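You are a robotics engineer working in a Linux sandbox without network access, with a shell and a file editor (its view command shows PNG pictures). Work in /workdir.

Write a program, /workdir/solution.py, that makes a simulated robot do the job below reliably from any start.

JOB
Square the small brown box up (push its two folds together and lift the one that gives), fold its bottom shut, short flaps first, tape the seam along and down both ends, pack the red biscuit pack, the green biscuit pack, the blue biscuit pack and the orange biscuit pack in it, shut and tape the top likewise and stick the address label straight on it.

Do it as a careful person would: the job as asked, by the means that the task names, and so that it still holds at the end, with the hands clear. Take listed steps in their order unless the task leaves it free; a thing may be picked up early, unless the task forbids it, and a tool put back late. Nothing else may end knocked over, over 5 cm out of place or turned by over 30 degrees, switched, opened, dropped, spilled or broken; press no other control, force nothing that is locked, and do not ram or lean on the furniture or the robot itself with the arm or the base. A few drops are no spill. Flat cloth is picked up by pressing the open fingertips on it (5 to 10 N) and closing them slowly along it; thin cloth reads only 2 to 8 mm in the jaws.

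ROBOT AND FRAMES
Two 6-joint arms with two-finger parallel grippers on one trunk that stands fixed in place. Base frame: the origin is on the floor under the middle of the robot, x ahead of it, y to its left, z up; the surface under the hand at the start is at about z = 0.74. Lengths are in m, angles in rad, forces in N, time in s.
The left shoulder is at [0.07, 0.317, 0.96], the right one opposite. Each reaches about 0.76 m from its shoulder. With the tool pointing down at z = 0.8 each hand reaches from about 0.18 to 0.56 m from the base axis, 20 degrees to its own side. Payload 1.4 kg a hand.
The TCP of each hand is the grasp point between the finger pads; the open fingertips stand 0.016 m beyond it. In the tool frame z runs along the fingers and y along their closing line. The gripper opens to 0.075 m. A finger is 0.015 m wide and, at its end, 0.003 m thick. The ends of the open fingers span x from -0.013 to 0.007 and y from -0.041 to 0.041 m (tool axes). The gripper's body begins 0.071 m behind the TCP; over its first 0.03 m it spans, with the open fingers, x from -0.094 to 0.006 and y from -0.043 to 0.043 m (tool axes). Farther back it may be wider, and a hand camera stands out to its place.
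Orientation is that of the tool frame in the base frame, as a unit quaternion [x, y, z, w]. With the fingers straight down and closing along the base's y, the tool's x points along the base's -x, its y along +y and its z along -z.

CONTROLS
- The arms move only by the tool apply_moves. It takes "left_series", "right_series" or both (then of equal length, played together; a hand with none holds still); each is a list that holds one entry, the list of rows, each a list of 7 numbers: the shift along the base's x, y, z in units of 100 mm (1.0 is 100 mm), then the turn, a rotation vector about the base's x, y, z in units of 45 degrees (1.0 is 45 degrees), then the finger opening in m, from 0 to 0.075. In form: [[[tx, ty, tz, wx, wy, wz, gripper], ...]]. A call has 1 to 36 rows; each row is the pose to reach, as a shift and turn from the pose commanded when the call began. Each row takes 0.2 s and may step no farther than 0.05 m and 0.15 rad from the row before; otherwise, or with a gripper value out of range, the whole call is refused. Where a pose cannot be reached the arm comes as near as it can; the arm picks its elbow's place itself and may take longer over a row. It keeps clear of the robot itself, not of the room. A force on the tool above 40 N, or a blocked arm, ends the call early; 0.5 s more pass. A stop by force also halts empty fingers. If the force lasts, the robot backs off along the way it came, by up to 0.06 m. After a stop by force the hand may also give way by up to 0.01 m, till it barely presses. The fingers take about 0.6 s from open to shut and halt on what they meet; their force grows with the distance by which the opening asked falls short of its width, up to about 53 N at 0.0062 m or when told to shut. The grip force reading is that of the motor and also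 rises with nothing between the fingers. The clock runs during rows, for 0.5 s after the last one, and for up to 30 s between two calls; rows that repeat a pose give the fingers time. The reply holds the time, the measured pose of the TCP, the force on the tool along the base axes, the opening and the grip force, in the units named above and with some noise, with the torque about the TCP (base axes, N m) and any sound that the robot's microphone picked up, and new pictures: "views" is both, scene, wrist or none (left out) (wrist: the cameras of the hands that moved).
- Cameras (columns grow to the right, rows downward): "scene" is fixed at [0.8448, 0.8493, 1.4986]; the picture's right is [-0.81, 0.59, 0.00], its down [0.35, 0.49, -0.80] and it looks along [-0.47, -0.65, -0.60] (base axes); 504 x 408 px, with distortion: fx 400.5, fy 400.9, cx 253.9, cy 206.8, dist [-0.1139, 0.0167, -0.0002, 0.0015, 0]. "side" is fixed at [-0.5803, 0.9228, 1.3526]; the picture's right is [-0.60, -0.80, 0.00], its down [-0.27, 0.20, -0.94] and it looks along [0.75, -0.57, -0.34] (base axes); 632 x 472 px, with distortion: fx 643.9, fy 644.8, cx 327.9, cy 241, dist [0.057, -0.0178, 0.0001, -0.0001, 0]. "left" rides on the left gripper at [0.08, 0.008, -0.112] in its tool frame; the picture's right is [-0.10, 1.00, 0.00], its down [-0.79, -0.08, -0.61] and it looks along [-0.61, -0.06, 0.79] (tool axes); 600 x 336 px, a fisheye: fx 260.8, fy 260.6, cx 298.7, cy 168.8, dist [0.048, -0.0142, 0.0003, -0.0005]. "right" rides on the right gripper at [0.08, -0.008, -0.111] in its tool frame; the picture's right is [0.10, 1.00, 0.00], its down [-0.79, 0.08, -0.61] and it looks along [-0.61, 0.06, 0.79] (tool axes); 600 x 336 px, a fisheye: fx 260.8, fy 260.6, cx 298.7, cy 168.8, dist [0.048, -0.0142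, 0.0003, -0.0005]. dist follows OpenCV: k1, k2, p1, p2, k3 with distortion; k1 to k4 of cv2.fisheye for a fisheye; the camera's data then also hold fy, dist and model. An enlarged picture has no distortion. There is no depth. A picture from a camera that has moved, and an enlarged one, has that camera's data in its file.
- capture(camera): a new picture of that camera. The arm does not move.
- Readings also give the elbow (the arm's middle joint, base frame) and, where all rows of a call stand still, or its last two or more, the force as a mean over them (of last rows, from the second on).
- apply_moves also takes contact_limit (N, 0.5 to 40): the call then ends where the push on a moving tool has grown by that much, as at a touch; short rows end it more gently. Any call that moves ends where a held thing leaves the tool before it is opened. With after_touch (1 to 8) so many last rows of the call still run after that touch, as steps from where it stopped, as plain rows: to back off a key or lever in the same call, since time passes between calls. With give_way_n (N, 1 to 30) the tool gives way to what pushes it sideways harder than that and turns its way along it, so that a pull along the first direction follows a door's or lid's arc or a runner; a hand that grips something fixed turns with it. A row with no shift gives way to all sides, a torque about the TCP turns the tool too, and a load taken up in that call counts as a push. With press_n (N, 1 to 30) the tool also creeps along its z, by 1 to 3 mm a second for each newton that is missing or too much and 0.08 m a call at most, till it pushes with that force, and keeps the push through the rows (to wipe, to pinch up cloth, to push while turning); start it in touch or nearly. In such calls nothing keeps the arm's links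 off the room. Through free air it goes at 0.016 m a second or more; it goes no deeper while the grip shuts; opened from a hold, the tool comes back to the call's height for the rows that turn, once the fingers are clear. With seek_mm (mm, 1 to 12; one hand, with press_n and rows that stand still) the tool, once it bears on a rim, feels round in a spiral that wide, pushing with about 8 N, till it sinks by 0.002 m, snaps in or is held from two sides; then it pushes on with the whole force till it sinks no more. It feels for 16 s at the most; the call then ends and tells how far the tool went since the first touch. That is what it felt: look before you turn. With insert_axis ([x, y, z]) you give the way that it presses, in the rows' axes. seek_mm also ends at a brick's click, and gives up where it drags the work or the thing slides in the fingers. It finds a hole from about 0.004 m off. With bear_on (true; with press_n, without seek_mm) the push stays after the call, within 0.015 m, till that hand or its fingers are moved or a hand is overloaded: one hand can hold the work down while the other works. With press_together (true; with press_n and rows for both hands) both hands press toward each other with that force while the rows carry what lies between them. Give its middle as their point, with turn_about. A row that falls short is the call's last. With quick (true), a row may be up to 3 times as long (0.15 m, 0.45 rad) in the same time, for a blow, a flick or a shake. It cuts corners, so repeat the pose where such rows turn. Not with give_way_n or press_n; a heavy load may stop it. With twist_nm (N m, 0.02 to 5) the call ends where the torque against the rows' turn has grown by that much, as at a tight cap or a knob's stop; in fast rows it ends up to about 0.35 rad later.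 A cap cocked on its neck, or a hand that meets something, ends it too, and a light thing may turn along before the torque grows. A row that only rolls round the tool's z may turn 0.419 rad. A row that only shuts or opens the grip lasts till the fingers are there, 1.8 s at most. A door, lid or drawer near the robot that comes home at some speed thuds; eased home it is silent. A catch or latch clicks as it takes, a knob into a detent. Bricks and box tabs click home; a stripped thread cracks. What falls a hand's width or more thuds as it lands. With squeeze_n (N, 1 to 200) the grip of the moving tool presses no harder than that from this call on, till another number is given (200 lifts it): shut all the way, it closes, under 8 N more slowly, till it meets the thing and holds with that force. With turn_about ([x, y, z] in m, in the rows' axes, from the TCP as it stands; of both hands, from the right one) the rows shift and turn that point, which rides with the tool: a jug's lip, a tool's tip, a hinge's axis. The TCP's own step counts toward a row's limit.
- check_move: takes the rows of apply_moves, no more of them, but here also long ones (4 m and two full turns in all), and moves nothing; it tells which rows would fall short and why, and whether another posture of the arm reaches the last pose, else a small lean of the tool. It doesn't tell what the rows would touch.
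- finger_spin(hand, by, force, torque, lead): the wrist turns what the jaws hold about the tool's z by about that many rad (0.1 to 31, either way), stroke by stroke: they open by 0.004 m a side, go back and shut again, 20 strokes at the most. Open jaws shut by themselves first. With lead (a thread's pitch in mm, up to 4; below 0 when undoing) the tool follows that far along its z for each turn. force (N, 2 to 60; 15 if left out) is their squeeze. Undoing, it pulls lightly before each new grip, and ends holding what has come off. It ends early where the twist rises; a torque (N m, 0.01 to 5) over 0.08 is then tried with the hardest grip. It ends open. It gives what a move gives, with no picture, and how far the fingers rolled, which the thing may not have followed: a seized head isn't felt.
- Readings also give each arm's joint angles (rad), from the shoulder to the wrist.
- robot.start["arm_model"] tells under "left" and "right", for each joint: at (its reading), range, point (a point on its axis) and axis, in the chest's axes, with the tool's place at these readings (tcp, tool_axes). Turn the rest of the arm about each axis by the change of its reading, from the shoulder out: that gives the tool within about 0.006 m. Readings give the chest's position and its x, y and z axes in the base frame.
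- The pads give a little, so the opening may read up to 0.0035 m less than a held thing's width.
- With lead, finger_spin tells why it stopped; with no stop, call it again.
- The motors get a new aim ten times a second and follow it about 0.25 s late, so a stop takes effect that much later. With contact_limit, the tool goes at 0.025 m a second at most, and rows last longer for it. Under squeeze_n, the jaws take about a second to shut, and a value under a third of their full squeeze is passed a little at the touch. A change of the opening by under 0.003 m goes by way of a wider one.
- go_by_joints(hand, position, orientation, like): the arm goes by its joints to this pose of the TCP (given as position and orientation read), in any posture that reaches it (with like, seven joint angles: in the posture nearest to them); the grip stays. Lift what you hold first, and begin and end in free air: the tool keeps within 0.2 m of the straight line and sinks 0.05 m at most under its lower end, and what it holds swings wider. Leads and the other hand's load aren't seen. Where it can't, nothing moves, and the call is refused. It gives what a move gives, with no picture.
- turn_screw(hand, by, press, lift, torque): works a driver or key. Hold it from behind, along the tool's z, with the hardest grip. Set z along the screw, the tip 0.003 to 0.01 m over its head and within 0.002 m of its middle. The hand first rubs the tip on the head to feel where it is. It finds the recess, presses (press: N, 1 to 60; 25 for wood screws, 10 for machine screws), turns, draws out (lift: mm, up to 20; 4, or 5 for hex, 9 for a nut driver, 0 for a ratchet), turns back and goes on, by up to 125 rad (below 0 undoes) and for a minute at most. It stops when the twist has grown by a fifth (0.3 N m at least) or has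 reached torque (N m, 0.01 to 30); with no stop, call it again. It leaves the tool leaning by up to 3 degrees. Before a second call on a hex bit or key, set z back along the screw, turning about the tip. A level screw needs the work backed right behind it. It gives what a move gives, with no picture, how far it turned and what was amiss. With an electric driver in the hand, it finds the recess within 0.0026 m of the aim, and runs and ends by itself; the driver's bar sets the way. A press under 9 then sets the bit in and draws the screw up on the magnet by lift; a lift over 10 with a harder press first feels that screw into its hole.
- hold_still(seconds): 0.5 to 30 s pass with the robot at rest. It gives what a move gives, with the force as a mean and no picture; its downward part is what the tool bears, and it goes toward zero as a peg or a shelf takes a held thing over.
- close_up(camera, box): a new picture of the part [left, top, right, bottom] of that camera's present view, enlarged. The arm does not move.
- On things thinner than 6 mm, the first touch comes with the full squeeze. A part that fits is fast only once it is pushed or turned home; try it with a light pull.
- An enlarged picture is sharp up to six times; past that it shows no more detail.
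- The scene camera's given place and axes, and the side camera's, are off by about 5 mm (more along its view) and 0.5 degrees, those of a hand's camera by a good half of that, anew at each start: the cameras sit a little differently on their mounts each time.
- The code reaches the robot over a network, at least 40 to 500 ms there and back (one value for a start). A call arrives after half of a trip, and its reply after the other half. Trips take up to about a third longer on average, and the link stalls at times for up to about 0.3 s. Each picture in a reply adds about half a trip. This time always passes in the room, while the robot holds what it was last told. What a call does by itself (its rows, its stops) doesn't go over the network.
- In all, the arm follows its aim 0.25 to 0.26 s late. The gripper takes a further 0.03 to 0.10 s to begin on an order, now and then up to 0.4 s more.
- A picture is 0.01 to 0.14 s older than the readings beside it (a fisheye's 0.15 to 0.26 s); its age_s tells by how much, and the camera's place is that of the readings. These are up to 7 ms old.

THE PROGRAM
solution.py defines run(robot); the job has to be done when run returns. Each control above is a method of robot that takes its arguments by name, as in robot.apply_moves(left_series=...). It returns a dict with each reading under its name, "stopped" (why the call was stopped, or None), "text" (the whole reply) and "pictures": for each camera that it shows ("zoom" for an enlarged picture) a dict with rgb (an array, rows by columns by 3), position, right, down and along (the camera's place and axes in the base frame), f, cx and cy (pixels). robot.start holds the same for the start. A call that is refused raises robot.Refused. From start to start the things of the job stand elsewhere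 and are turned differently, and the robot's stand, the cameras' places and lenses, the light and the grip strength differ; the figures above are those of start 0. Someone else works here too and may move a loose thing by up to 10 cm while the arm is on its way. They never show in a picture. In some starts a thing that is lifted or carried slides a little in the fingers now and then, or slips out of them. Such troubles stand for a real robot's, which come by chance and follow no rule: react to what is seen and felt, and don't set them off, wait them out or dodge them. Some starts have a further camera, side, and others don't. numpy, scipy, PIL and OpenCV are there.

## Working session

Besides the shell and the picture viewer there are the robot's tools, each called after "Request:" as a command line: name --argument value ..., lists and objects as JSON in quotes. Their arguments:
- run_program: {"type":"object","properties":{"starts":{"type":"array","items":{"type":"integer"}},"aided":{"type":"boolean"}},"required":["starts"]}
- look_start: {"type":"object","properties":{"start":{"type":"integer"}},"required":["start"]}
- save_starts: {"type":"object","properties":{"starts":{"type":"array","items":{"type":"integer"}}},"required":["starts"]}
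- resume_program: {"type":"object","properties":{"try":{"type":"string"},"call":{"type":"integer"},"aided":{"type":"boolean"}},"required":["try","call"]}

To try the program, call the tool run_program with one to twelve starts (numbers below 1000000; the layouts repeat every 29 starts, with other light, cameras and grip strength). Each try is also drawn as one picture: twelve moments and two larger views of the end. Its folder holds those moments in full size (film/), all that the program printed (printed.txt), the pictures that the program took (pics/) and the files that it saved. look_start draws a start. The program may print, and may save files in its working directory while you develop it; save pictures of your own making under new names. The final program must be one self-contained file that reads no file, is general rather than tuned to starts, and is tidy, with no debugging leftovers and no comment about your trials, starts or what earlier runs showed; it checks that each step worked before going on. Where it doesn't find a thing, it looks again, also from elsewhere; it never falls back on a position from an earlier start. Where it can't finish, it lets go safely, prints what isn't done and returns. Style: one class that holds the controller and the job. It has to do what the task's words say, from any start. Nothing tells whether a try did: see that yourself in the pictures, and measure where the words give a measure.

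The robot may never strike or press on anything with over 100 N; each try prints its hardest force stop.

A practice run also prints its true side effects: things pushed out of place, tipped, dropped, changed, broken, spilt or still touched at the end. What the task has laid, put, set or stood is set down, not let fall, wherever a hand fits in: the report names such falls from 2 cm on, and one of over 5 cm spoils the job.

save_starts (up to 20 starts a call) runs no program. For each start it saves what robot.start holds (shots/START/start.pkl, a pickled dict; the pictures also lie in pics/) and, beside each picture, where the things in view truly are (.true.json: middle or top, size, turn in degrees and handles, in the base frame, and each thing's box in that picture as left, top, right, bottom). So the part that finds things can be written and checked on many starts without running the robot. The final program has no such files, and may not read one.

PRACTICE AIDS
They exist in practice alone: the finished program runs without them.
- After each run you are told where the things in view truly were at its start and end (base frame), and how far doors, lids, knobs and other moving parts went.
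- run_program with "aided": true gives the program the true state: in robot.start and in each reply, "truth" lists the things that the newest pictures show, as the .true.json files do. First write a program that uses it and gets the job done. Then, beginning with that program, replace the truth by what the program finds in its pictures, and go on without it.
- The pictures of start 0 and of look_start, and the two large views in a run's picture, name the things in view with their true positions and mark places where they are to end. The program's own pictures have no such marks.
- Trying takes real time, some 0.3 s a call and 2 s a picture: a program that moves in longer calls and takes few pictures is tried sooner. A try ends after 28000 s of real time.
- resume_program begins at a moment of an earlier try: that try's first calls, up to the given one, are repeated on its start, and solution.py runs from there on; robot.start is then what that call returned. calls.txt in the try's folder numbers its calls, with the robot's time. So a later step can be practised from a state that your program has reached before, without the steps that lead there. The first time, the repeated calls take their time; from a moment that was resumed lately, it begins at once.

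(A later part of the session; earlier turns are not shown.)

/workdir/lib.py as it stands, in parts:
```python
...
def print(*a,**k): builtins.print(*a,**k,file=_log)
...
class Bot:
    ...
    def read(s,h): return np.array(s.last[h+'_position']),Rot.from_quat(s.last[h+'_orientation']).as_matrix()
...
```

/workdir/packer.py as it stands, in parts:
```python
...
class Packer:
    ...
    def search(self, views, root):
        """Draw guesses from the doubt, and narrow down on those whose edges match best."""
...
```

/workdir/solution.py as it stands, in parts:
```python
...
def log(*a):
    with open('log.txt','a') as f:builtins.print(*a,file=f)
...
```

View /workdir/pics/a.png

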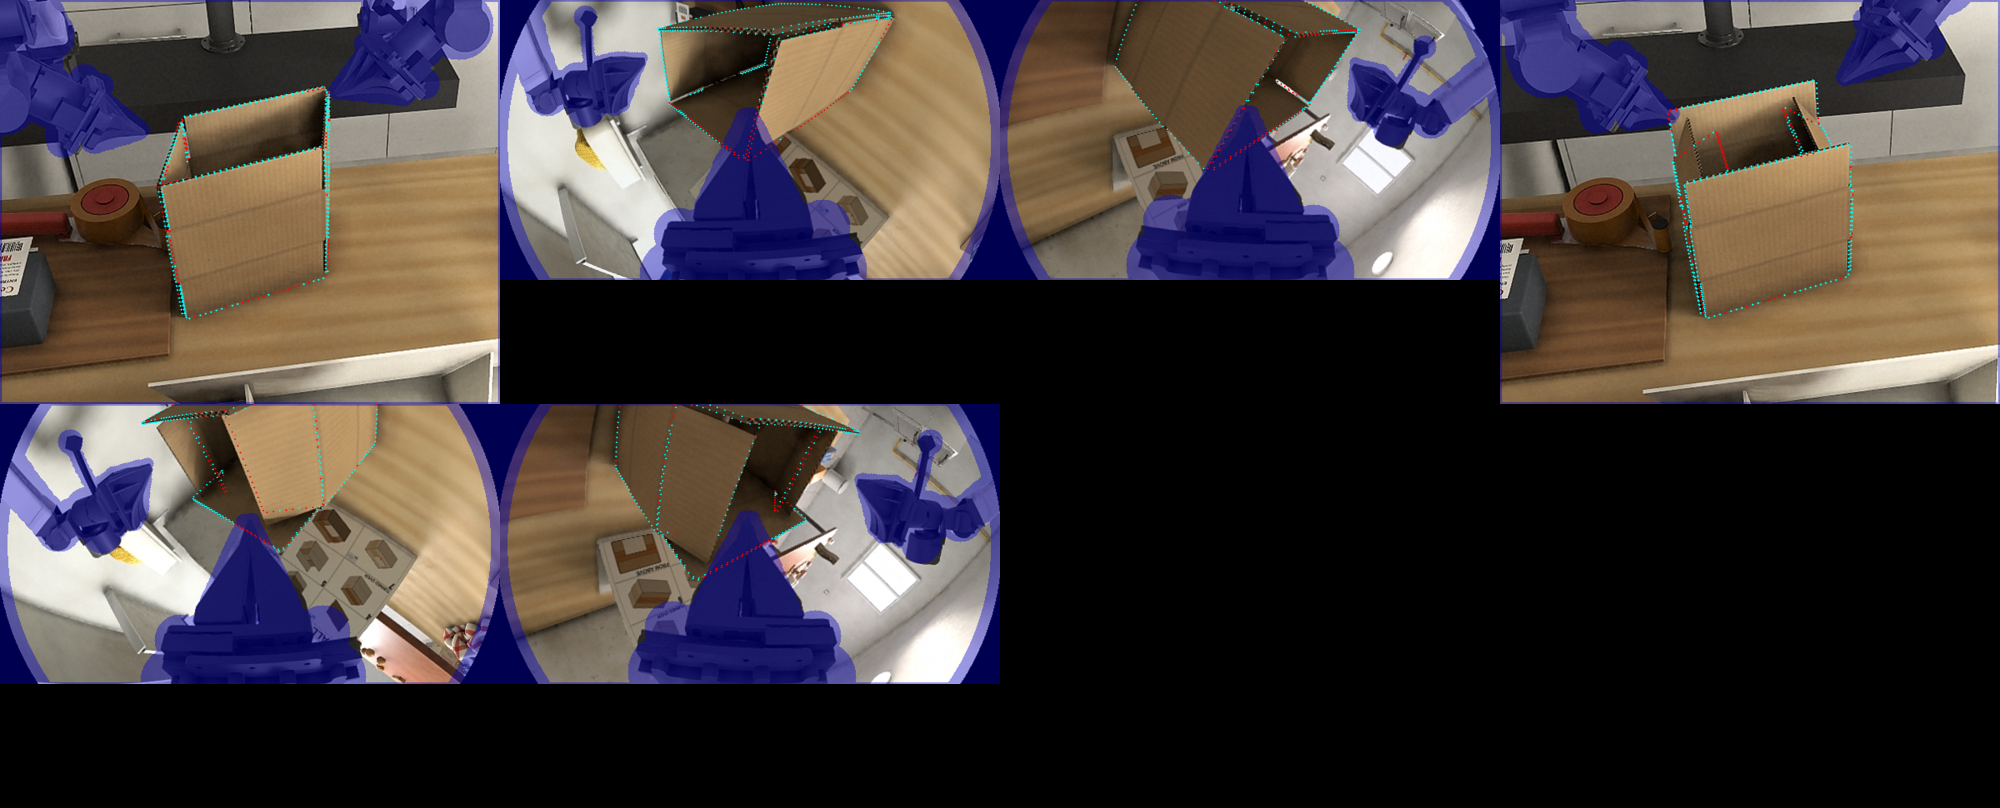

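```bash
cd /workdir && python3 - <<'E'
import glob,re
o=[]
for f in sorted(glob.glob('runs/07[1-5]_*/log.txt'))+sorted(glob.glob('runs/069_*/log.txt')):
    t=open(f).read()
    m=re.search(r'== 2 (.*?)(== 3|== end)',t,re.S)
    if not m:continue
    L=re.findall(r'find box.*at \[(\S+) (\S+) (\S+)\] ypr \[(\S+) .*th (\d+)',m.group(1))
    if not L:continue
    o.append((int(L[-1][4]),f[5:16],[(int(a),int(b),int(y),int(th)) for a,b,c,y,th in L]))
for x in sorted(o)[:12]+sorted(o)[-5:]:print(x)
print(len(o),sorted(x[0] for x in o))
E
for f in runs/07[135]_*/moves.txt runs/069_*/moves.txt; do grep -E "fold_shorts" $f | awk 'NR%4==2' | sed -E 's/.*L \[[^]]*\] e\[([^]]*)\].*R \[[^]]*\] e\[([^]]*)\].*/\1|\2/' | tr '\n' ';'; done | fold -w 220
```

```text
(65, '075_start76', [(365, 150, -1, 71), (365, 151, -1, 71), (457, 46, 14, 65)])
(84, '069_start38', [(414, -20, 1, 84), (449, 29, 5, 84)])
(85, '071_start67', [(415, -32, -1, 84), (444, 32, 5, 85)])
(86, '073_start46', [(458, 2, 1, 84), (440, -7, 3, 86)])
(86, '075_start69', [(422, -25, 2, 84), (433, 30, 2, 86)])
(88, '069_start40', [(416, -19, 2, 85), (431, 31, 1, 88)])
(90, '069_start39', [(359, 50, -3, 83), (432, 32, 1, 90)])
(90, '071_start17', [(461, 9, 1, 84), (436, -4, 1, 90)])
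(91, '069_start33', [(383, 130, -3, 85), (436, 44, 0, 91)])
(92, '069_start30', [(359, 11, 2, 84), (435, 32, 0, 92)])
(92, '069_start35', [(376, 115, -2, 84), (430, 28, -1, 92)])
(92, '069_start36', [(336, 104, -4, 83), (431, 30, 0, 92)])
(95, '075_start59', [(359, 8, -1, 84), (433, 29, -1, 95)])
(95, '075_start66', [(381, 75, 1, 84), (431, 31, -3, 95)])
(95, '075_start70', [(432, 21, -1, 84), (431, 31, -2, 95)])
(96, '069_start29', [(330, 53, 0, 84), (430, 27, -2, 96)])
(96, '075_start68', [(365, 47, 1, 84), (429, 30, -2, 96)])
57 [65, 84, 85, 86, 86, 88, 90, 90, 91, 92, 92, 92, 92, 92, 92, 92, 92, 92, 92, 92, 92, 92, 92, 92, 93, 93, 93, 93, 93, 93, 93, 93, 93, 93, 93, 93, 93, 94, 94, 94, 94, 94, 94, 94, 94, 94, 94, 94, 94, 95, 95, 95, 95, 95, 95, 96, 96]
2 2 10|1 1 9;-2 -2 8|1 0 7;2 3 10|1 -2 8;-2 -1 8|1 -2 7;2 -0 9|-0 -0 9;-2 -3 8|1 0 8;-1 3 9|3 -3 9;1 -3 8|-3 -4 6;0 2 10|4 -1 9;-0 2 9|-2 -2 6;1 1 8|2 -0 10;-2 -1 6|0 -1 7;3 3 10|1 -0 9;-1 -1 6|2 -3 9;-1 -0 7|2 2 7;1 2 1
0|1 0 10;-1 -1 8|-0 -1 6;2 0 9|0 4 7;2 1 10|3 1 9;-2 -1 7|-1 2 5;1 1 9|2 2 9;-1 -1 6|1 2 6;2 5 11|1 -2 9;-3 -1 7|2 2 8;3 2 10|2 3 8;-2 -3 7|1 2 6;4 5 12|1 1 9;8 6 9|-19 -40 0;3 1 9|2 1 9;-1 -2 7|1 1 6;1 1 12|2 -1 9;0 -3 
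10|-5 -1 6;[118] fold_shorts:147 R [550 -362 903] e[2 3 -4] 1° w0 F[-0 0 -4];1 0 -4|2 2 -5;-1 1 -5|-1 -2 -4;2 1 10|1 2 9;-1 -2 8|-1 0 6;2 -2 9|0 4 8;-2 0 6|0 2 8;2 2 9|1 0 8;5 4 10|2 5 7;-2 -4 8|1 3 5;2 2 9|-1 2 8;-0 -4 
6|-0 0 7;2 1 9|-1 1 9;-2 -0 7|-2 -3 5;4 5 12|2 3 7;2 0 8|-0 1 9;-0 -1 7|2 2 7;3 1 10|5 2 10;4 2 10|4 2 9;-1 -2 6|1 0 6;3 1 10|1 1 9;0 -4 6|-2 -0 6;2 1 10|1 3 8;-2 -2 7|0 3 6;2 -2 10|2 3 8;2 -3 8|-2 -0 7;-1 2 49|16 -19 45
;2 0 10|1 1 10;-1 0 5|1 3 9;2 -1 10|1 2 8;-1 -1 8|1 2 7;1 -1 10|0 2 9;-2 -3 7|0 -0 7;2 2 10|-0 1 8;-2 -4 7|1 3 7;1 0 8|-0 1 10;-2 -2 6|2 0 8;0 -1 8|2 2 10;-0 -2 6|-1 2 7;3 0 10|-0 2 9;-3 -3 8|-0 0 7;1 -1 9|1 1 9;-1 -4 8|
-0 -1 6;4 5 12|1 0 10;-1 -3 6|1 -1 7;3 0 9|1 0 9;-2 -3 7|2 -0 8;1 -0 10|3 3 9;-3 -2 7|0 2 6;4 2 11|1 -1 10;-10 2 8|-4 -0 6;3 1 11|2 4 9;-3 -2 8|1 2 7;
```

```bash
cd /workdir && cat src/70_tape.py; sed -n '1,/def see(/p' src/35_find.py; cat mock.py
```

```text
    # ------------------------------------------------------------------ taping

    @staticmethod
    def gun_grasp(reverse):
        """The tool's pose in the gun's frame; the reversed grip is the one to tape with."""
        return (np.array([0.04, 0, -0.006]), aim(180, -12)) if reverse else (np.array([0.035, 0, -0.006]), aim(0, 15))

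    def gun_margin(self, reverse, place, frame):
        """How far the arm's joints stay inside their ranges at this grip, or -1 if the hand has no room there."""
        q, margin = self.inverse(self.right, *self.carrying(SimpleNamespace(grasp=self.gun_grasp(reverse)), place, frame))
        return margin if self.room(self.body(self.right, q, 0.055), "gun") > -0.006 else -1

    def free_gun(self):
        """While no grip gets at the lying gun, draw it towards its stand with a fingertip on its hub."""
        def at(share, up, force=0):
            tip = hub + share * shift + up * UP
            return (*self.easy(self.right, *by_tip(aim(heading(tip - [0.06, -0.3, 0]), 20), tip)), 0,
                    force * (0.7 * unit(shift) - UP))

        for _ in range(4):
            middle, frame = self.placed("gun")
            if max(self.gun_margin(reverse, middle, frame) for reverse in (False, True)) > 0:
                return
            hub, shift = middle + frame @ [0.131, 0.028, 0.025], (self.gun_stand()[0] - middle) * FLAT
            shift *= min(1, 0.07 / norm(shift))
            self.swing(self.right, *at(0, 0.09)[:3])
            self.go(self.right, at(0, 0.02), at(0, 0), at(0, -0.003, 8), at(1, -0.003, 8), at(1, 0), at(1, 0.09), step=0.01)
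            self.expect("gun", middle + 0.8 * shift, heading(frame[:, 0]), spread=self.LOOSE)
            self.see("gun", ("scene", "right"))
        raise RuntimeError("cannot get at the gun")

    def grab_gun(self, reverse):
        """Take the lying gun by its handle."""
        right = self.right
        right.grasp = self.gun_grasp(reverse)

        def above():
            if self.gun_margin(reverse, *self.placed("gun")) < -0.05:
                raise RuntimeError("the gun lies out of this grip's way")
            p, axes = self.carrying(right, *self.placed("gun"))
            self.swing(right, *self.easy(right, p + 0.06 * UP, axes), 0.055)

        self.come_to("gun", ("scene", "right"), above)
        self.close_on(right, "gun", 0.017, 0.03, 200)
        self.grasped(right, "gun", 4, np.array([0.1175, 0.0255, 0]))

    def put_gun(self, place, yaw):
        """Set the gun down on its side, from just over that place."""
        right = self.right
        self.go(right, *[self.carrying(right, place + height * UP, rz(yaw)) for height in (0.03, 0)], step=0.015)
        self.let_go(right, 0.055)
        self.go(right, self.easy(right, right.aim[0] + 0.08 * UP, right.aim[1]))
        self.expect("gun", place, yaw)
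        self.see("gun", ("scene", "right"))

    def shift_gun(self, place, yaw, close):
        """Bring the lying gun to that place, with a grip that reaches both, if need be by way of its stand."""
        self.free_gun()
        right, (start, frame) = self.right, self.placed("gun")
        turn = wrap(yaw - heading(frame[:, 0]))
        if norm(place - start) < close and abs(turn) < 500 * close:
            return
        reverse = self.gun_margin(False, start, frame) < min(0.05, self.gun_margin(True, start, frame))
        if reverse and self.gun_margin(True, place, rz(yaw)) < 0 and abs(wrap(yaw - self.gun_stand()[1])) > 1:
            self.shift_gun(*self.gun_stand(), 0.01)
            reverse = False
        self.grab_gun(reverse)
        start, frame = self.placed("gun")
        self.gun_home = self.gun_home or (start, heading(frame[:, 0]))
        self.go(right, self.carrying(right, start + 0.035 * UP, frame), step=0.015)
        self.swing(right, *self.carrying(right, place + 0.035 * UP, rz(yaw)), step=0.015, turn=4.6)
        self.check_grasp(right, "gun", ("scene", "right"))
        self.put_gun(place, yaw)

    def gun_stand(self):
        """Where the gun lies between the seams: across the arm, so that both grips reach it."""
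        place = self.known["tape board"][:3] * FLAT + [-0.095, -0.083, 0.777]
        return place, np.clip(heading(place - [0.06, -0.3, 0]) + 97, 62, 85)

    def turn_gun(self):
        self.shift_gun(*self.gun_stand(), 0.03)

    def return_gun(self):
        for _ in range(2):
            self.shift_gun(*self.gun_home, 0.015)

    def gun_upright(self, place, steep, yaw):
        """The tool pose that puts the roller at place, with the handle's axis that steep."""
        return self.carrying(self.right, place, rz(yaw) @ ry(steep) @ rx(90), self.ROLLER)

    def fetch_gun(self):
        right = self.right
        self.turn_gun()
        self.grab_gun(True)
        self.go(right, self.easy(right, right.aim[0] + 0.1 * UP, right.aim[1]), step=0.015)
        self.check_grasp(right, "gun", ("scene", "right"))
        self.swing(right, *self.gun_upright(np.array([0.5, self.spot[1] - 0.26, 0.9]), 75, -45), turn=4.6, step=0.025)
        self.check_grasp(right, "gun", ("scene", "right"))

    def roller(self):
        """The roller's middle: how far along the seam from its start, how high over the rim, how far aside."""
        x, y, z = (self.carried(self.right, self.ROLLER)[0] - self.rim) @ self.frame
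        return np.array([y + 0.1135, z, x])

    def roll(self, along, height, steep, force=(0, 0), free=(1, 1, 1), close=1.0, tries=1):
        """Move the roller, and learn from how it misses along the free directions."""
        right, seam = self.right, self.frame[:, 1]
        for _ in range(tries):
            t, z, x = self.miss * free + [along, height, 0]
            p, axes = self.gun_upright(self.rim + self.frame @ [x, t - 0.1135, z], steep, heading(-seam))
            self.go(right, (p, axes, 0, force[0] * seam + force[1] * UP), step=0.006, turn=2.9)
            error = ([along, height, 0] - self.roller()) * free
            if norm(error) > (0.02 if any(force) else 0.035):
                raise RuntimeError("the roller is stuck")
            self.miss = np.clip(self.miss + 0.7 * error, -0.025, 0.025)
            if np.abs(error).max() < close:
                break
        return self.roller()

    def step_aside(self):
        """Take the left hand off the seam and hold the box at its far edge."""
        away, seam = self.frame[:, 0], self.frame[:, 1]
        p, axes = by_tip(self.frame @ ry(40) @ aim(-90, 17), self.rim + 0.058 * away + 0.002 * UP)
        self.go(self.left, (None, self.frame @ aim(-90, 38), None, ZERO), (self.left.aim[0] + 0.04 * UP + 0.03 * seam,),
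                (p + 0.04 * UP + 0.03 * seam + 0.02 * away, axes, 0))
        self.go(self.left, (p + 0.02 * UP,), (p,), (p, axes, 0, -14 * UP), step=0.012)

    def tape_seam(self):
        """Roll the tape up one end, along the seam and down the other end, and cut it there."""
        right, wall, top, still = self.right, (0, 1, 1), (1, 0, 1), (0, 0, 1)
        self.go(right, self.gun_upright(self.rim + self.frame @ [0, -0.175, 0.01], 87, heading(-self.frame[:, 1])))
        if not self.check_grasp(right, "gun", ("scene", "left", "right")):
            raise RuntimeError("the gun has shifted in the hand")
        right.lever, self.miss = right.grasp[1].T @ (self.ROLLER - right.grasp[0]), ZERO
        self.heard = []
        self.roll(-0.035, -0.039, 87, close=0.004, tries=4)
        self.roll(-0.014, -0.04, 87, free=wall)
        start = self.roll(-0.012, -0.04, 87, (1.5, 0), wall, 0.004, 4)[0]
        for height in (-0.036, -0.026, -0.016, -0.006):
            self.roll(start, height, 87, (6, 0), wall)
        begun, self.heard = self.heard[-1:] == ["rip"], []
        self.roll(start, -0.002, 87, free=wall)
        self.roll(start - 0.004, 0.024, 87, close=0.006, tries=2)
        self.roll(start + 0.025, 0.024, 85, close=0.005, tries=3)
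        self.roll(start + 0.032, 0.016, 85, free=top)
        level = self.roll(start + 0.034, 0.014, 85, (0, -1.5), top)[1]
        for along in (0.042, 0.05):
            self.roll(start + along, level, 85, (0, -6.5), top)
        self.roll(start + 0.052, level, 85, (0, -8), still)
        self.step_aside()
        press = 6.5
        for along, steep in ((0.08, 80), (0.11, 75), (0.14, 64), (0.17, 53), (0.2, 42), (0.228, 37)):
            count = len(self.heard)
            self.roll(start + along, level, steep, (0, -press), top)
            if len(self.heard) == count:
                press = min(press + 2, 11)
                self.roll(start + along, level, steep, (0, -press), top)
        self.roll(start + 0.23, level, 37, free=top)
        end = start + 0.251
        self.roll(end + 0.008, level + 0.003, 37, close=0.006, tries=2)
        self.roll(end + 0.006, -0.008, 37, close=0.005, tries=3)
        self.roll(end, -0.009, 37, free=wall)
        end = self.roll(end - 0.002, -0.01, 37, (-1.5, 0), wall)[0]
        count = len(self.heard)
        for height in (-0.018, -0.028, -0.038):
            self.roll(end, height, 37, (-6, 0), wall)
        self.taped = begun and "snap" not in self.heard[:count + 1] and len(self.heard) > count
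        for steep in (47, 55, 63):
            self.roll(end, -0.04, steep, (-5, 0), wall)
            if self.heard[-1:] == ["snap"]:
                break
        self.roll(end, -0.04, steep, free=still)
        self.roll(0.28, -0.038, steep, free=still)
        self.go(right, self.gun_upright(self.rim + self.frame @ [0, 0.157, 0.045], 67, heading(-self.frame[:, 1])))

    def stow_gun(self):
        """Lay the held gun on its stand; an upright one is first lifted over the box."""
        right, (place, yaw) = self.right, self.gun_stand()
        if self.carried(right)[1][2, 0] < -0.5:
            rise = max(0, 0.04 - self.roller()[1])
            self.go(right, (right.aim[0] + rise * UP, None, None, ZERO),
                    self.gun_upright(np.array([0.46, self.spot[1] - 0.23, 0.95]), 75, -45))
        self.swing(right, *self.carrying(right, place + 0.1 * UP, rz(yaw)), turn=4.6, step=0.025)
        self.check_grasp(right, "gun", ("scene", "right"))
        self.put_gun(place, yaw)

    def seek_gun(self):
        self.expect("gun", self.known["gun"][:3] * FLAT + 0.774 * UP, spread=self.LOOSE)
        if not self.find(self.shots((*self.fixed, "left", "right"), self.known["gun"][:3], 0.35), "gun", 0.2, 180):
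            raise RuntimeError("cannot find the gun")

    def seam_covered(self):
        """The seam must differ in colour from the card on both sides, wherever a camera sees it from above."""
        self.swing(self.left, *self.aside(self.left))
        points = self.rim + np.array([[(x, y, self.CARD) for x in (-0.011, 0.011, -0.052, 0.052)]
                                      for y in np.linspace(-0.095, 0.095, 9)]) @ self.frame.T
        contrast = np.full(len(points), np.nan)
        for shot in self.shots((*self.fixed, "left", "right"), self.rim, 0.16):
            camera, rgb = self.camera(shot), cv2.blur(shot["rgb"], (3, 3)) + 5.0
            if unit(camera[0] - self.rim)[2] > 0.45:
                pixel = np.moveaxis(self.project(shot, camera, points), -1, 0)[::-1]
                warmth = map_coordinates(np.log(rgb[..., 0] / rgb[..., 2]), pixel, order=1)
                clear = map_coordinates(self.clear(shot), pixel, order=0).all(1)
                contrast = np.fmax(contrast, np.where(clear, warmth[:, :2].min(1) - warmth[:, 2:].mean(1), np.nan))
        self.swing(self.left, *self.watch(self.left))
        return (contrast < 0.12).sum() < 2

    def is_sealed(self):
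        self.review_flaps()
        return self.taped and self.seam_covered()

    def seal(self):
        """Fold the long flaps and tape them."""
        self.fold_longs()
        hold = self.left.aim
        self.attempt(self.fetch_gun, arms=[self.right])
        if norm(self.left.aim[0] - hold[0]) > 0.03:
            raise RuntimeError("the left hand has left the flaps")
        self.go(self.left, hold)  # a stop of either arm takes the push off both
        self.tape_seam()
        self.stow_gun()
        self.go(self.left, (self.left.aim[0] + 0.05 * UP + 0.03 * self.frame[:, 0], None, None, ZERO))
        for arm in self.arms:
            self.swing(arm, *self.watch(arm))
        self.see_flaps([89] * 4, [1] * 4, True)
        if not (self.taped and self.seam_covered()):
            raise RuntimeError("the tape does not run from end to end")

    # ------------------------------------------------------------------ finding things

    def tint(self, shot, name):
        """How strongly each pixel has the colour of that pack."""
        hue, leeway = self.PACKS[name]
        hsv = cv2.cvtColor(shot["rgb"].astype(np.float32), cv2.COLOR_RGB2HSV)
        tint = cv2.blur(hsv[..., 1] * hsv[..., 2] * np.exp(-(wrap(hsv[..., 0] - hue) / leeway) ** 2), (9, 9))
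        return tint / max(np.percentile(tint, 99.7), 20)

    def scan(self, shots, name, radius, turn):
        """The best few places and yaws for a thing within radius and turn of where it is expected."""
        start, found = self.known[name], []
        steps = np.arange(-radius, radius + 1e-6, 0.005)
        shifts = np.stack(np.meshgrid(steps, steps, [0]), -1).reshape(-1, 1, 3)
        tints = [self.tint(shot, name) if name in self.PACKS else None for shot in shots]
        reach = norm(self.outline(self.solids(name, self.known))[0] - start[:3]).max()
        for yaw in start[3] + np.linspace(-turn, turn, 1 + 2 * int(turn * DEG * reach / 0.008)):
            self.known[name] = np.r_[start[:3], yaw, start[4:]]
            scores = 0
            for shot, tint in zip(shots, tints):
                camera = self.camera(shot)
                points = self.outline(self.solids(name, self.known))[:, self.in_sight(name, camera[0], alone=True)]
                points = points[:, self.random.permutation(points.shape[1])[:140]]
                here, ahead = self.project(shot, camera, points)
                direction = np.round(heading((ahead - here).T) / 22.5 + 4).astype(int) % 8
                blur = max(1.5, round(0.0025 * shot["f"] / norm(start[:3] - camera[0])))
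                pixel = self.project(shot, camera, points[0] + shifts)
                scores = scores + self.score(shot, blur, direction, pixel) / len(here)
                if tint is not None:
                    inside = (pixel + pixel.mean(1, keepdims=True)) / 2
                    scores += 0.3 * map_coordinates(tint, inside[:, :20].T[::-1], order=0).mean(0)
            found += [(scores[i], np.r_[start[:3] + shifts[i, 0], yaw, start[4:]]) for i in np.argsort(-scores)[:6]]
        self.known[name], best = start, []
        found.sort(key=lambda item: -item[0])
        twins = [self.known[other] for other in self.things if other != name and {name, other} <= set(self.PACKS)]
        found = [item for item in found if all(norm(item[1][:3] - twin[:3]) > 0.03 for twin in twins)]
        for score, values in found:
            if score >= 0.75 * found[0][0] and all(
                    norm(values[:2] - other[:2]) > 0.012 or abs(wrap(values[3] - other[3])) > 10 for other in best):
                best.append(values)
        return best[:4]

    def find(self, shots, name, radius=0.0, turn=0.0):
        """Fit a thing where it is expected and, if that is poor, search round about. Gives the share of edges found."""
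        known, doubt = self.known, self.doubt
        results = [] if turn > 45 else [(self.fit(shots, [name]), self.known, self.doubt)]
        if radius and not (results and results[0][0] > 0.78):
            spread = np.sqrt(np.diag(doubt))[self.slots[name]]
            spread[[0, 1, 3]] = 0.004, 0.004, 2
            self.known = dict(known)
            for values in self.scan(shots, name, radius, turn):
                self.known, self.doubt = dict(known), doubt.copy()
                self.assume(name, values, spread)
                results.append((self.fit(shots, [name]) - 0.02 * len(results), self.known, self.doubt))
        share, self.known, self.doubt = max(results + [(self.SURE, known, doubt)], key=lambda result: result[0])
        return share if share > self.SURE else 0.0

    def choose(self, shots, name, guesses, radius, turn):
        """Find a thing that may be in several states; each guess sets one up. Gives the one that fits best, or None."""
        known, doubt = self.known, self.doubt
        results = [(0.01, None, known, doubt, dict(self.things), dict(self.shapes))]
        for i, guess in enumerate(guesses):
            self.known, self.doubt = dict(known), doubt.copy()
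            guess()
            share = self.find(shots, name, radius, turn)
            results.append((share, i, self.known, self.doubt, dict(self.things), dict(self.shapes)))
        _, best, self.known, self.doubt, self.things, self.shapes = max(results, key=lambda result: result[0])
        return best

    def shots(self, cameras, point=None, radius=0.2):
        """Pictures of the resting robot's cameras, those of the fixed ones enlarged round point."""
        self.call("hold_still", seconds=0.5)
        for arm in self.arms:
            self.assume(arm.name + " play", np.zeros(6), self.PLAY)
        return [self.picture(name, point if name in self.fixed else None, radius) for name in cameras]

    def glance(self, name, cameras=("scene", "left", "right"), radius=0.0, turn=30):
        """Look for a thing from where the hands are."""
        points = self.outline(self.solids(name, self.known))[0]
        middle = (points.min(0) + points.max(0)) / 2
        shots = self.shots(cameras, middle, norm(points - middle).max() + 0.03 + radius / 2)
        return self.find(shots, name, radius, turn)

    def see(self, name, cameras=("scene", "left", "right")):
"""dry run: perfect tracking, stubbed vision, clearance checks. usage: mock.py start..."""
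import sys,os,shutil
from ds import *
os.makedirs('/tmp/mock',exist_ok=True);os.chdir('/tmp/mock')
class Rob(FakeRobot):
    class Refused(Exception):pass
def sdf(P,solid):
    m,A,size=solid;_,Nn,D=Packer.prism(size);return ((P[:,:3]-m)@A@Nn.T-D).max(1)-P[:,3]
class Mock(Packer):
    def __init__(s,n):
        s.T=full_truth(n);s.t=0;s.warn={};s.held=None;s.q={};s.calls=0;s.pics=0
        s.K=truth_known(s.T);super().__init__(Rob(n))
    def joints(s,a):return s.q.get(a.name,super().joints(a))
    def width(s,a):
        f=[f.name for f in traceback.extract_stack()]
        return .05 if 'pack' in f else .022 if any('gun' in x or x=='tape_seam' for x in f) else .0004 if 'take_label' in f else .003
    def call(s,control,**k):
        s.calls+=1;s.t+=.7
        for a in s.arms:
            ser=k.get(a.name+'_series')
            if ser:n=len(ser[0]);assert 1<=n<=36
        if control=='apply_moves':s.t+=.2*n
        s.reply=dict(s.reply,stopped=None,text='rip');s.heard.append('rip');return s.reply
    def sync(s,a,p,R):
        q0=s.joints(a);super().sync(a,p,R);q=s.inverse(a,p,R)[0]
        for x in np.linspace(q0,q,8):s.q[a.name]=x;s.check(a,.075)
    def command(s,a,p,R,g,F):
        E=s.easy(a,p,R,.02);ln=norm(turn_of(E[1]@R.T));s.q[a.name],m=s.inverse(a,*E)
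        if ln>3:s.note(a,'lean',-ln/1000)
        e=norm(s.forward(a,s.q[a.name],s.known)[0]-p)
        if m<0.01:s.note(a,'margin j%d'%(np.argmin(np.minimum(s.q[a.name]-s.LOW,s.HIGH-s.q[a.name]))+1),m)
        if e>.003:s.note(a,'reach',-e)
        s.check(a,g);return super().command(a,p,R,g,F)
    def note(s,a,what,v):
        st=[f for f in traceback.extract_stack() if f.filename.endswith('packer.py') and f.name not in('move','go','both','swing','<lambda>','<listcomp>','sync')]
        key=(s.stage,f'{st[-1].name}:{st[-1].lineno}',a.name[0],what);s.warn[key]=min(v,s.warn.get(key,9))
    def check(s,a,g):
        B=s.body(a,s.joints(a),g);o=s.arms[a.side>0];O=s.body(o,s.joints(o),o.aim[2])
        d=(norm(B[:,None,:3]-O[None,:,:3])-B[:,None,3]-O[None,:,3]).min()
        if d<.012:s.note(a,'arms',d)
        d=(B[:,1]-B[:,3]).min()-(s.K['tape board'][1]-.25)
        if d<.03:s.note(a,'wall',d)
        d=(B[:,2]-B[:,3])[B[:,0]>.24].min(initial=9)-.74
        if d<-.012:s.note(a,'table',d)
        d=np.maximum(np.maximum(.61+.4*(B[:,2]-.74)-B[:,0],abs(B[:,1]-.1)-.27)-B[:,3],B[:,2]-B[:,3]-1.005).min()
        if d<0:s.note(a,'leaflet',d)
        H=B[:-30];d=(np.maximum(H[:,0]-.13,H[:,2]-.89)-H[:,3]).min()
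        if d<0:s.note(a,'slab',d)
        tips=norm(B[:,:3]-s.pose(a)[0])<.06
        for n in s.things:
            if 'board' in n or n=='label':continue
            if n==s.held and a.load:
                P=s.outline([(s.carried(a)[0]+s.carried(a)[1]@np.array(p[0]),s.carried(a)[1],p[1]) for p in s.SHAPES[n]])[0];P=np.c_[P,0*P[:,0]]
                for m in s.things:
                    if m!=n and m!='label':
                        d=min(sdf(P,x).min() for x in s.solids(m,s.known))
                        if d<(.004 if 'board' not in m else -.004):s.note(a,f'held {n}/{m}',d)
                d=(norm(P[:,None,:3]-O[None,:,:3])-O[None,:,3]).min()
                if d<.01:s.note(a,f'held {n}/arm',d)
                if P[:,1].min()<s.K['tape board'][1]-.23:s.note(a,f'held {n}/wall',P[:,1].min()-s.K['tape board'][1]+.25)
                continue
            if n==s.held or n=='box' and (s.name in s.BOXBUSY or 'fold_longs' in [f.name for f in traceback.extract_stack()]):continue
            d=min(sdf(B[~tips] if n=='box' or n in s.name or n in s.PACKS and s.name=='pack' or n=='feeder' and s.name=='label' else B,x).min() for x in s.solids(n,s.known))
            if d<.004:s.note(a,n,d)
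    BOXBUSY='slide square stand_up fold_shorts fold_longs turn_box lay_down set_upright'
    def grasped(s,a,n,*k):s.held=n;super().grasped(a,n,*k)
    def let_go(s,a,o):
        m,f=s.carried(a);s.expect(s.held,m,0,f);s.held=None;super().let_go(a,o)
    def shots(s,c,*a,**k):s.t+=1+.5*len(c);s.pics+=len(c);return []
    def fit(s,*a):return .9
    def find(s,shots,name,*a):
        if s.stage==0:
            k=s.K[name].copy()
            if name=='box':k[4]=0
            s.known[name]=k
        return .9
    def seam_covered(s):return True
    def attempt(s,st,*a,**k):st()
    def opened(s,*a):return True
seen={}
for n in map(int,sys.argv[1:]):
    m=Mock(n)
    try:
        for m.stage,(_,st,*_) in enumerate(m.tasks()):m.name=getattr(st,'func',st).__name__;st()
    except Exception:traceback.print_exc(-3)
    for k,v in m.warn.items():seen.setdefault(k,[]).append(f'{n}:{v*(57 if "margin" in k[3] else 1000):.0f}')
for k in sorted(seen,key=lambda k:k[0]):
    if not(k[3]=='gun' and k[1][:6] in('grab_g','let_go','close_') or 8<=k[0]<=11 and 'box' in k[3] or k[1][:4]=='roll' and k[3].startswith('held gun/b')):
        v=sorted(seen[k],key=lambda x:float(x.split(':')[1]));print(*k,f'x{len(v)}',' '.join(v[:4]))
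```

```bash
cd /workdir && grep -hE "out of reach" runs/0[5-7]*/log.txt | grep TEXT | sed -E 's/^ *\[[0-9]+\] TEXT//' | cut -c1-260 | sort | uniq | head -14; grep -E "^\s+\[(19[0-9]|2[0-4][0-9])\]" runs/075_start68/log.txt | grep -v heard | cut -c1-200; grep -h "put_gun:1268" runs/075_*/moves.txt | cut -c1-90 | head -30; grep -hE "find (red|green|blue|orange) sl " runs/075_*/log.txt | awk '{print $3,$5}' | tr '\n' ';'
```

```text
  TEXT ['left hand out of reach, approached as far as the arm can: row 1 (row 1: the arm would meet the other arm; short by 0.013 m and 0.087 rad)']
 ["left hand out of reach, approached as far as the arm can: row 1 (row 1: the arm can't take that pose from this posture; short by 0.0 m and 0.052 rad)", 'the left forearm leant on something, up to 6 N']
 ["left hand out of reach, approached as far as the arm can: row 1 (row 1: the arm can't take that pose from this posture; short by 0.0 m and 0.052 rad)"]
 ["left hand out of reach, approached as far as the arm can: row 17 (row 17: the arm would meet the robot's body; short by 0.011 m and 0.035 rad)"]
 ["left hand out of reach, approached as far as the arm can: row 4 (row 4: the arm would meet the robot's body; short by 0.005 m and 0.035 rad)"]
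 ["left hand out of reach, approached as far as the arm can: row 4 (row 4: the arm would meet the robot's body; short by 0.007 m and 0.035 rad)"]
 ["left hand out of reach, approached as far as the arm can: row 4 (row 4: the arm would meet the robot's body; short by 0.007 m and 0.052 rad)"]
 ["left hand out of reach, approached as far as the arm can: row 4 (row 4: the arm would meet the robot's body; short by 0.008 m and 0.07 rad)"]
 ["left hand out of reach, approached as far as the arm can: row 4 (row 4: the arm would meet the robot's body; short by 0.016 m and 0.07 rad)"]
 ["right hand out of reach, approached as far as the arm can: row 3 (row 3: the arm would meet the robot's body; short by 0.005 m and 0.0 rad)"]
 ["right hand out of reach, approached as far as the arm can: row 4 (row 4: the arm would meet the robot's body; short by 0.014 m and 0.0 rad)"]
 ['right hand out of reach, approached as far as the arm can: row 1 (row 1: the arm would meet the other arm; short by 0.011 m and 0.035 rad)']
 ['right hand out of reach, approached as far as the arm can: row 15 (row 15: the arm would meet the other arm; short by 0.003 m and 0.0 rad)']
 ['right hand out of reach, approached as far as the arm can: row 2 (row 2: the arm would meet the other arm; short by 0.005 m and 0.017 rad)']
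  [191] find gun lrs 0.77 1s at [603 -63 1154] ypr [1 1 -0] | err [8.7 -5.5 4.3] c [97.7 7.8 -2.1]
  [235] find gun rs 0.75 0s at [375 -442 878] ypr [1 1 -3] | err [13.7 -7.2 6.2] c [96.6 31.2 -4.0]
  [236] TEXT ['stopped in row 7 (right hand): the force on the tool passed its limit at 40 N (the readings are from after the stop); the commanded pose is now the measured one']
  [241] find gun rs 0.70 1s at [373 -443 877] ypr [0 1 -1] | err [14.9 -6.8 6.3] c [96.9 31.8 -4.0]
  [248] find gun sr 0.70 2s at [365 -438 777] ypr [72 0 0] | err [10.9 -5.2 0.0] c [94.9 28.9 0.0]
[142] put_gun:1268 R [362 -425 769] e[-4 1 1] 1° w22 F[0 0 2]
[264] put_gun:1268 R [364 -421 767] e[-3 1 2] 1° w22 F[-0 1 2]
[562] put_gun:1268 R [365 -418 767] e[-3 2 3] 1° w22 F[0 0 3]
[596] put_gun:1268 R [388 -317 769] e[-1 0 1] 0° w22 F[-1 1 0]
[115] put_gun:1268 R [365 -466 771] e[-4 2 -1] 1° w22 F[1 -0 -2]
[237] put_gun:1268 R [365 -457 769] e[-0 3 4] 1° w22 F[-0 -2 2]
[533] put_gun:1268 R [365 -457 772] e[-0 4 3] 1° w22 F[-0 -2 2]
[571] put_gun:1268 R [388 -354 770] e[-3 0 1] 1° w22 F[0 -2 0]
[115] put_gun:1268 R [386 -396 768] e[-5 2 -1] 1° w22 F[1 0 -2]
[238] put_gun:1268 R [386 -386 768] e[-4 2 2] 1° w22 F[0 -1 1]
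[115] put_gun:1268 R [381 -410 773] e[-7 3 -2] 2° w22 F[0 1 -2]
[236] put_gun:1268 R [381 -401 767] e[0 0 0] 0° w22 F[0 -0 1]
[242] put_gun:1268 R [380 -401 767] e[-5 3 4] 1° w22 F[-1 -1 3]
[534] put_gun:1268 R [382 -403 767] e[-4 1 4] 1° w22 F[1 0 3]
[568] put_gun:1268 R [409 -301 769] e[-4 0 1] 1° w22 F[0 -0 -1]
[138] put_gun:1268 R [437 -518 779] e[-2 -1 2] 0° w22 F[1 0 0]
[259] put_gun:1268 R [435 -510 771] e[-3 -1 1] 1° w22 F[0 0 0]
[115] put_gun:1268 R [453 -453 771] e[-4 1 -1] 1° w22 F[1 1 1]
[254] put_gun:1268 R [450 -448 771] e[-2 -2 2] 1° w22 F[1 1 -2]
[575] put_gun:1268 R [451 -447 770] e[-3 2 2] 1° w22 F[-1 2 -1]
[609] put_gun:1268 R [482 -341 771] e[1 2 1] 1° w22 F[1 1 -1]
[124] put_gun:1268 R [329 -459 769] e[-8 3 1] 1° w22 F[1 0 5]
[274] put_gun:1268 R [332 -451 770] e[-4 4 3] 2° w22 F[-0 -0 3]
[576] put_gun:1268 R [336 -453 770] e[-5 4 -1] 1° w22 F[0 -0 -0]
[610] put_gun:1268 R [356 -344 767] e[-3 1 1] 1° w22 F[-0 1 2]
[115] put_gun:1268 R [428 -463 770] e[-4 1 1] 1° w22 F[1 -0 2]
[238] put_gun:1268 R [426 -456 770] e[-3 1 3] 1° w22 F[0 -0 1]
[552] put_gun:1268 R [427 -458 770] e[-3 0 4] 0° w22 F[1 0 1]
[586] put_gun:1268 R [454 -343 770] e[-4 2 1] 1° w22 F[1 1 1]
[135] put_gun:1268 R [458 -472 772] e[-2 1 1] 1° w22 F[0 -0 -2]
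red 0.79;green 0.82;blue 0.78;orange 0.89;red 0.82;green 0.79;blue 0.87;orange 0.87;red 0.77;green 0.84;red 0.78;green 0.74;blue 0.85;orange 0.85;red 0.77;green 0.74;blue 0.78;orange 0.84;red 0.72;green 0.87;blue 0.89;orange 0.90;red 0.76;green 0.87;blue 0.76;orange 0.86;red 0.71;green 0.73;blue 0.78;orange 0.84;red 0.70;green 0.85;blue 0.78;orange 0.91;
```

Request:
save_starts --starts '[12,13,14,15,16,17,18]'

```text
shots/12: start.pkl, pics/000_scene.true.json, pics/000_right.true.json, pics/000_left.true.json, pics/000_side.true.json
shots/13: start.pkl, pics/000_scene.true.json, pics/000_right.true.json, pics/000_left.true.json, pics/000_side.true.json
shots/14: start.pkl, pics/000_scene.true.json, pics/000_right.true.json, pics/000_left.true.json, pics/000_side.true.json
shots/15: start.pkl, pics/000_scene.true.json, pics/000_right.true.json, pics/000_left.true.json, pics/000_side.true.json
shots/16: start.pkl, pics/000_scene.true.json, pics/000_right.true.json, pics/000_left.true.json, pics/000_side.true.json
shots/17: start.pkl, pics/000_scene.true.json, pics/000_right.true.json, pics/000_left.true.json, pics/000_side.true.json
shots/18: start.pkl, pics/000_scene.true.json, pics/000_right.true.json, pics/000_left.true.json, pics/000_side.true.json
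```

```bash
cd /workdir; grep -nE "^ *36[2-7]\b" runs/075_start66/calls.txt | cut -c1-300; grep -lE "out of reach, app" runs/0[5-7]*/log.txt | while read f; do echo $f $(grep -E "out of reach, app" $f | cut -c1-8,60-170); done; sed -n '/def expect(/,/^$/p;/def placed(/,/^$/p;/def room(/,/^$/p' packer.py
```

```text
362:362 589.6 s apply_moves
363:363 591.1 s apply_moves
364:364 592.1 s apply_moves
365:365 593.9 s apply_moves
366:366 595.1 s hold_still
367:367 597.3 s apply_moves
runs/050_start3/log.txt TEXT [rm can: row 1 (row 1: the arm would meet the other arm; short by 0.013 m and 0.087 rad)']
runs/065_start10/log.txt [131] the arm can: row 4 (row 4: the arm would meet the robot's body; short by 0.005 m and 0.035 rad)"] [149] the arm can: row 4 (row 4: the arm would meet the robot's body; short by 0.007 m and 0.035 rad)"] [167] the arm can: row 4 (row 4: the arm would meet the robot's body; short by 0.007 m and 0.035 rad)"]
runs/065_start6/log.txt [140] the arm can: row 4 (row 4: the arm would meet the robot's body; short by 0.008 m and 0.07 rad)"] [158] the arm can: row 4 (row 4: the arm would meet the robot's body; short by 0.007 m and 0.052 rad)"] [176] the arm can: row 4 (row 4: the arm would meet the robot's body; short by 0.008 m and 0.07 rad)"]
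runs/069_start32/log.txt [522] the arm can: row 17 (row 17: the arm would meet the robot's body; short by 0.011 m and 0.035 rad)"]
runs/071_start13/log.txt [99] Tthe arm can: row 4 (row 4: the arm would meet the robot's body; short by 0.016 m and 0.07 rad)"] [117] the arm can: row 4 (row 4: the arm would meet the robot's body; short by 0.016 m and 0.07 rad)"] [135] the arm can: row 4 (row 4: the arm would meet the robot's body; short by 0.016 m and 0.07 rad)"] [153] the arm can: row 4 (row 4: the arm would meet the robot's body; short by 0.016 m and 0.07 rad)"]
runs/071_start18/log.txt [509] s the arm can: row 15 (row 15: the arm would meet the other arm; short by 0.003 m and 0.0 rad)']
runs/071_start60/log.txt [267] s the arm can: row 9 (row 9: the arm would meet the other arm; short by 0.008 m and 0.017 rad)', 'the left fore [360] s the arm can: row 1 (row 1: the arm would meet the other arm; short by 0.011 m and 0.035 rad)'] [443] s the arm can: row 5 (row 5: the arm would meet the other arm; short by 0.005 m and 0.017 rad)', 'the left fore
runs/071_start65/log.txt [222] s the arm can: row 2 (row 2: the arm would meet the other arm; short by 0.005 m and 0.017 rad)']
runs/073_start18/log.txt [329] the arm can: row 1 (row 1: the arm can't take that pose from this posture; short by 0.0 m and 0.052 rad)"]
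runs/073_start47/log.txt [88] T the arm can: row 4 (row 4: the arm would meet the robot's body; short by 0.014 m and 0.0 rad)"] [112] s the arm can: row 3 (row 3: the arm would meet the robot's body; short by 0.005 m and 0.0 rad)"]
runs/075_start66/log.txt [365] the arm can: row 1 (row 1: the arm can't take that pose from this posture; short by 0.0 m and 0.052 rad)", 'th
    def expect(self, name, middle, yaw=0.0, stance=np.eye(3), spread=ON_TABLE, more=(), more_spread=()):
        """Say where a thing should be. Its unknowns: middle, yaw, two tilts, then those of its shape."""
        self.things[name] = stance
        self.assume(name, [*middle, yaw, 0, 0, *more], [*spread, *more_spread])

    def placed(self, name, known=None):
        """The middle and the axes of a thing."""
        values = (known or self.known)[name]
        return values[:3], rz(values[3]) @ ry(values[4]) @ rx(values[5]) @ self.things[name]

    def room(self, balls, but):
        """How far the balls stay from all things but that one."""
        gaps = [((balls[:, :3] - middle) @ axes @ self.prism(size)[1].T - self.prism(size)[2]).max(1) - balls[:, 3]
                for name in self.things if name != but for middle, axes, size in self.solids(name, self.known)]
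        return np.min(gaps)
```

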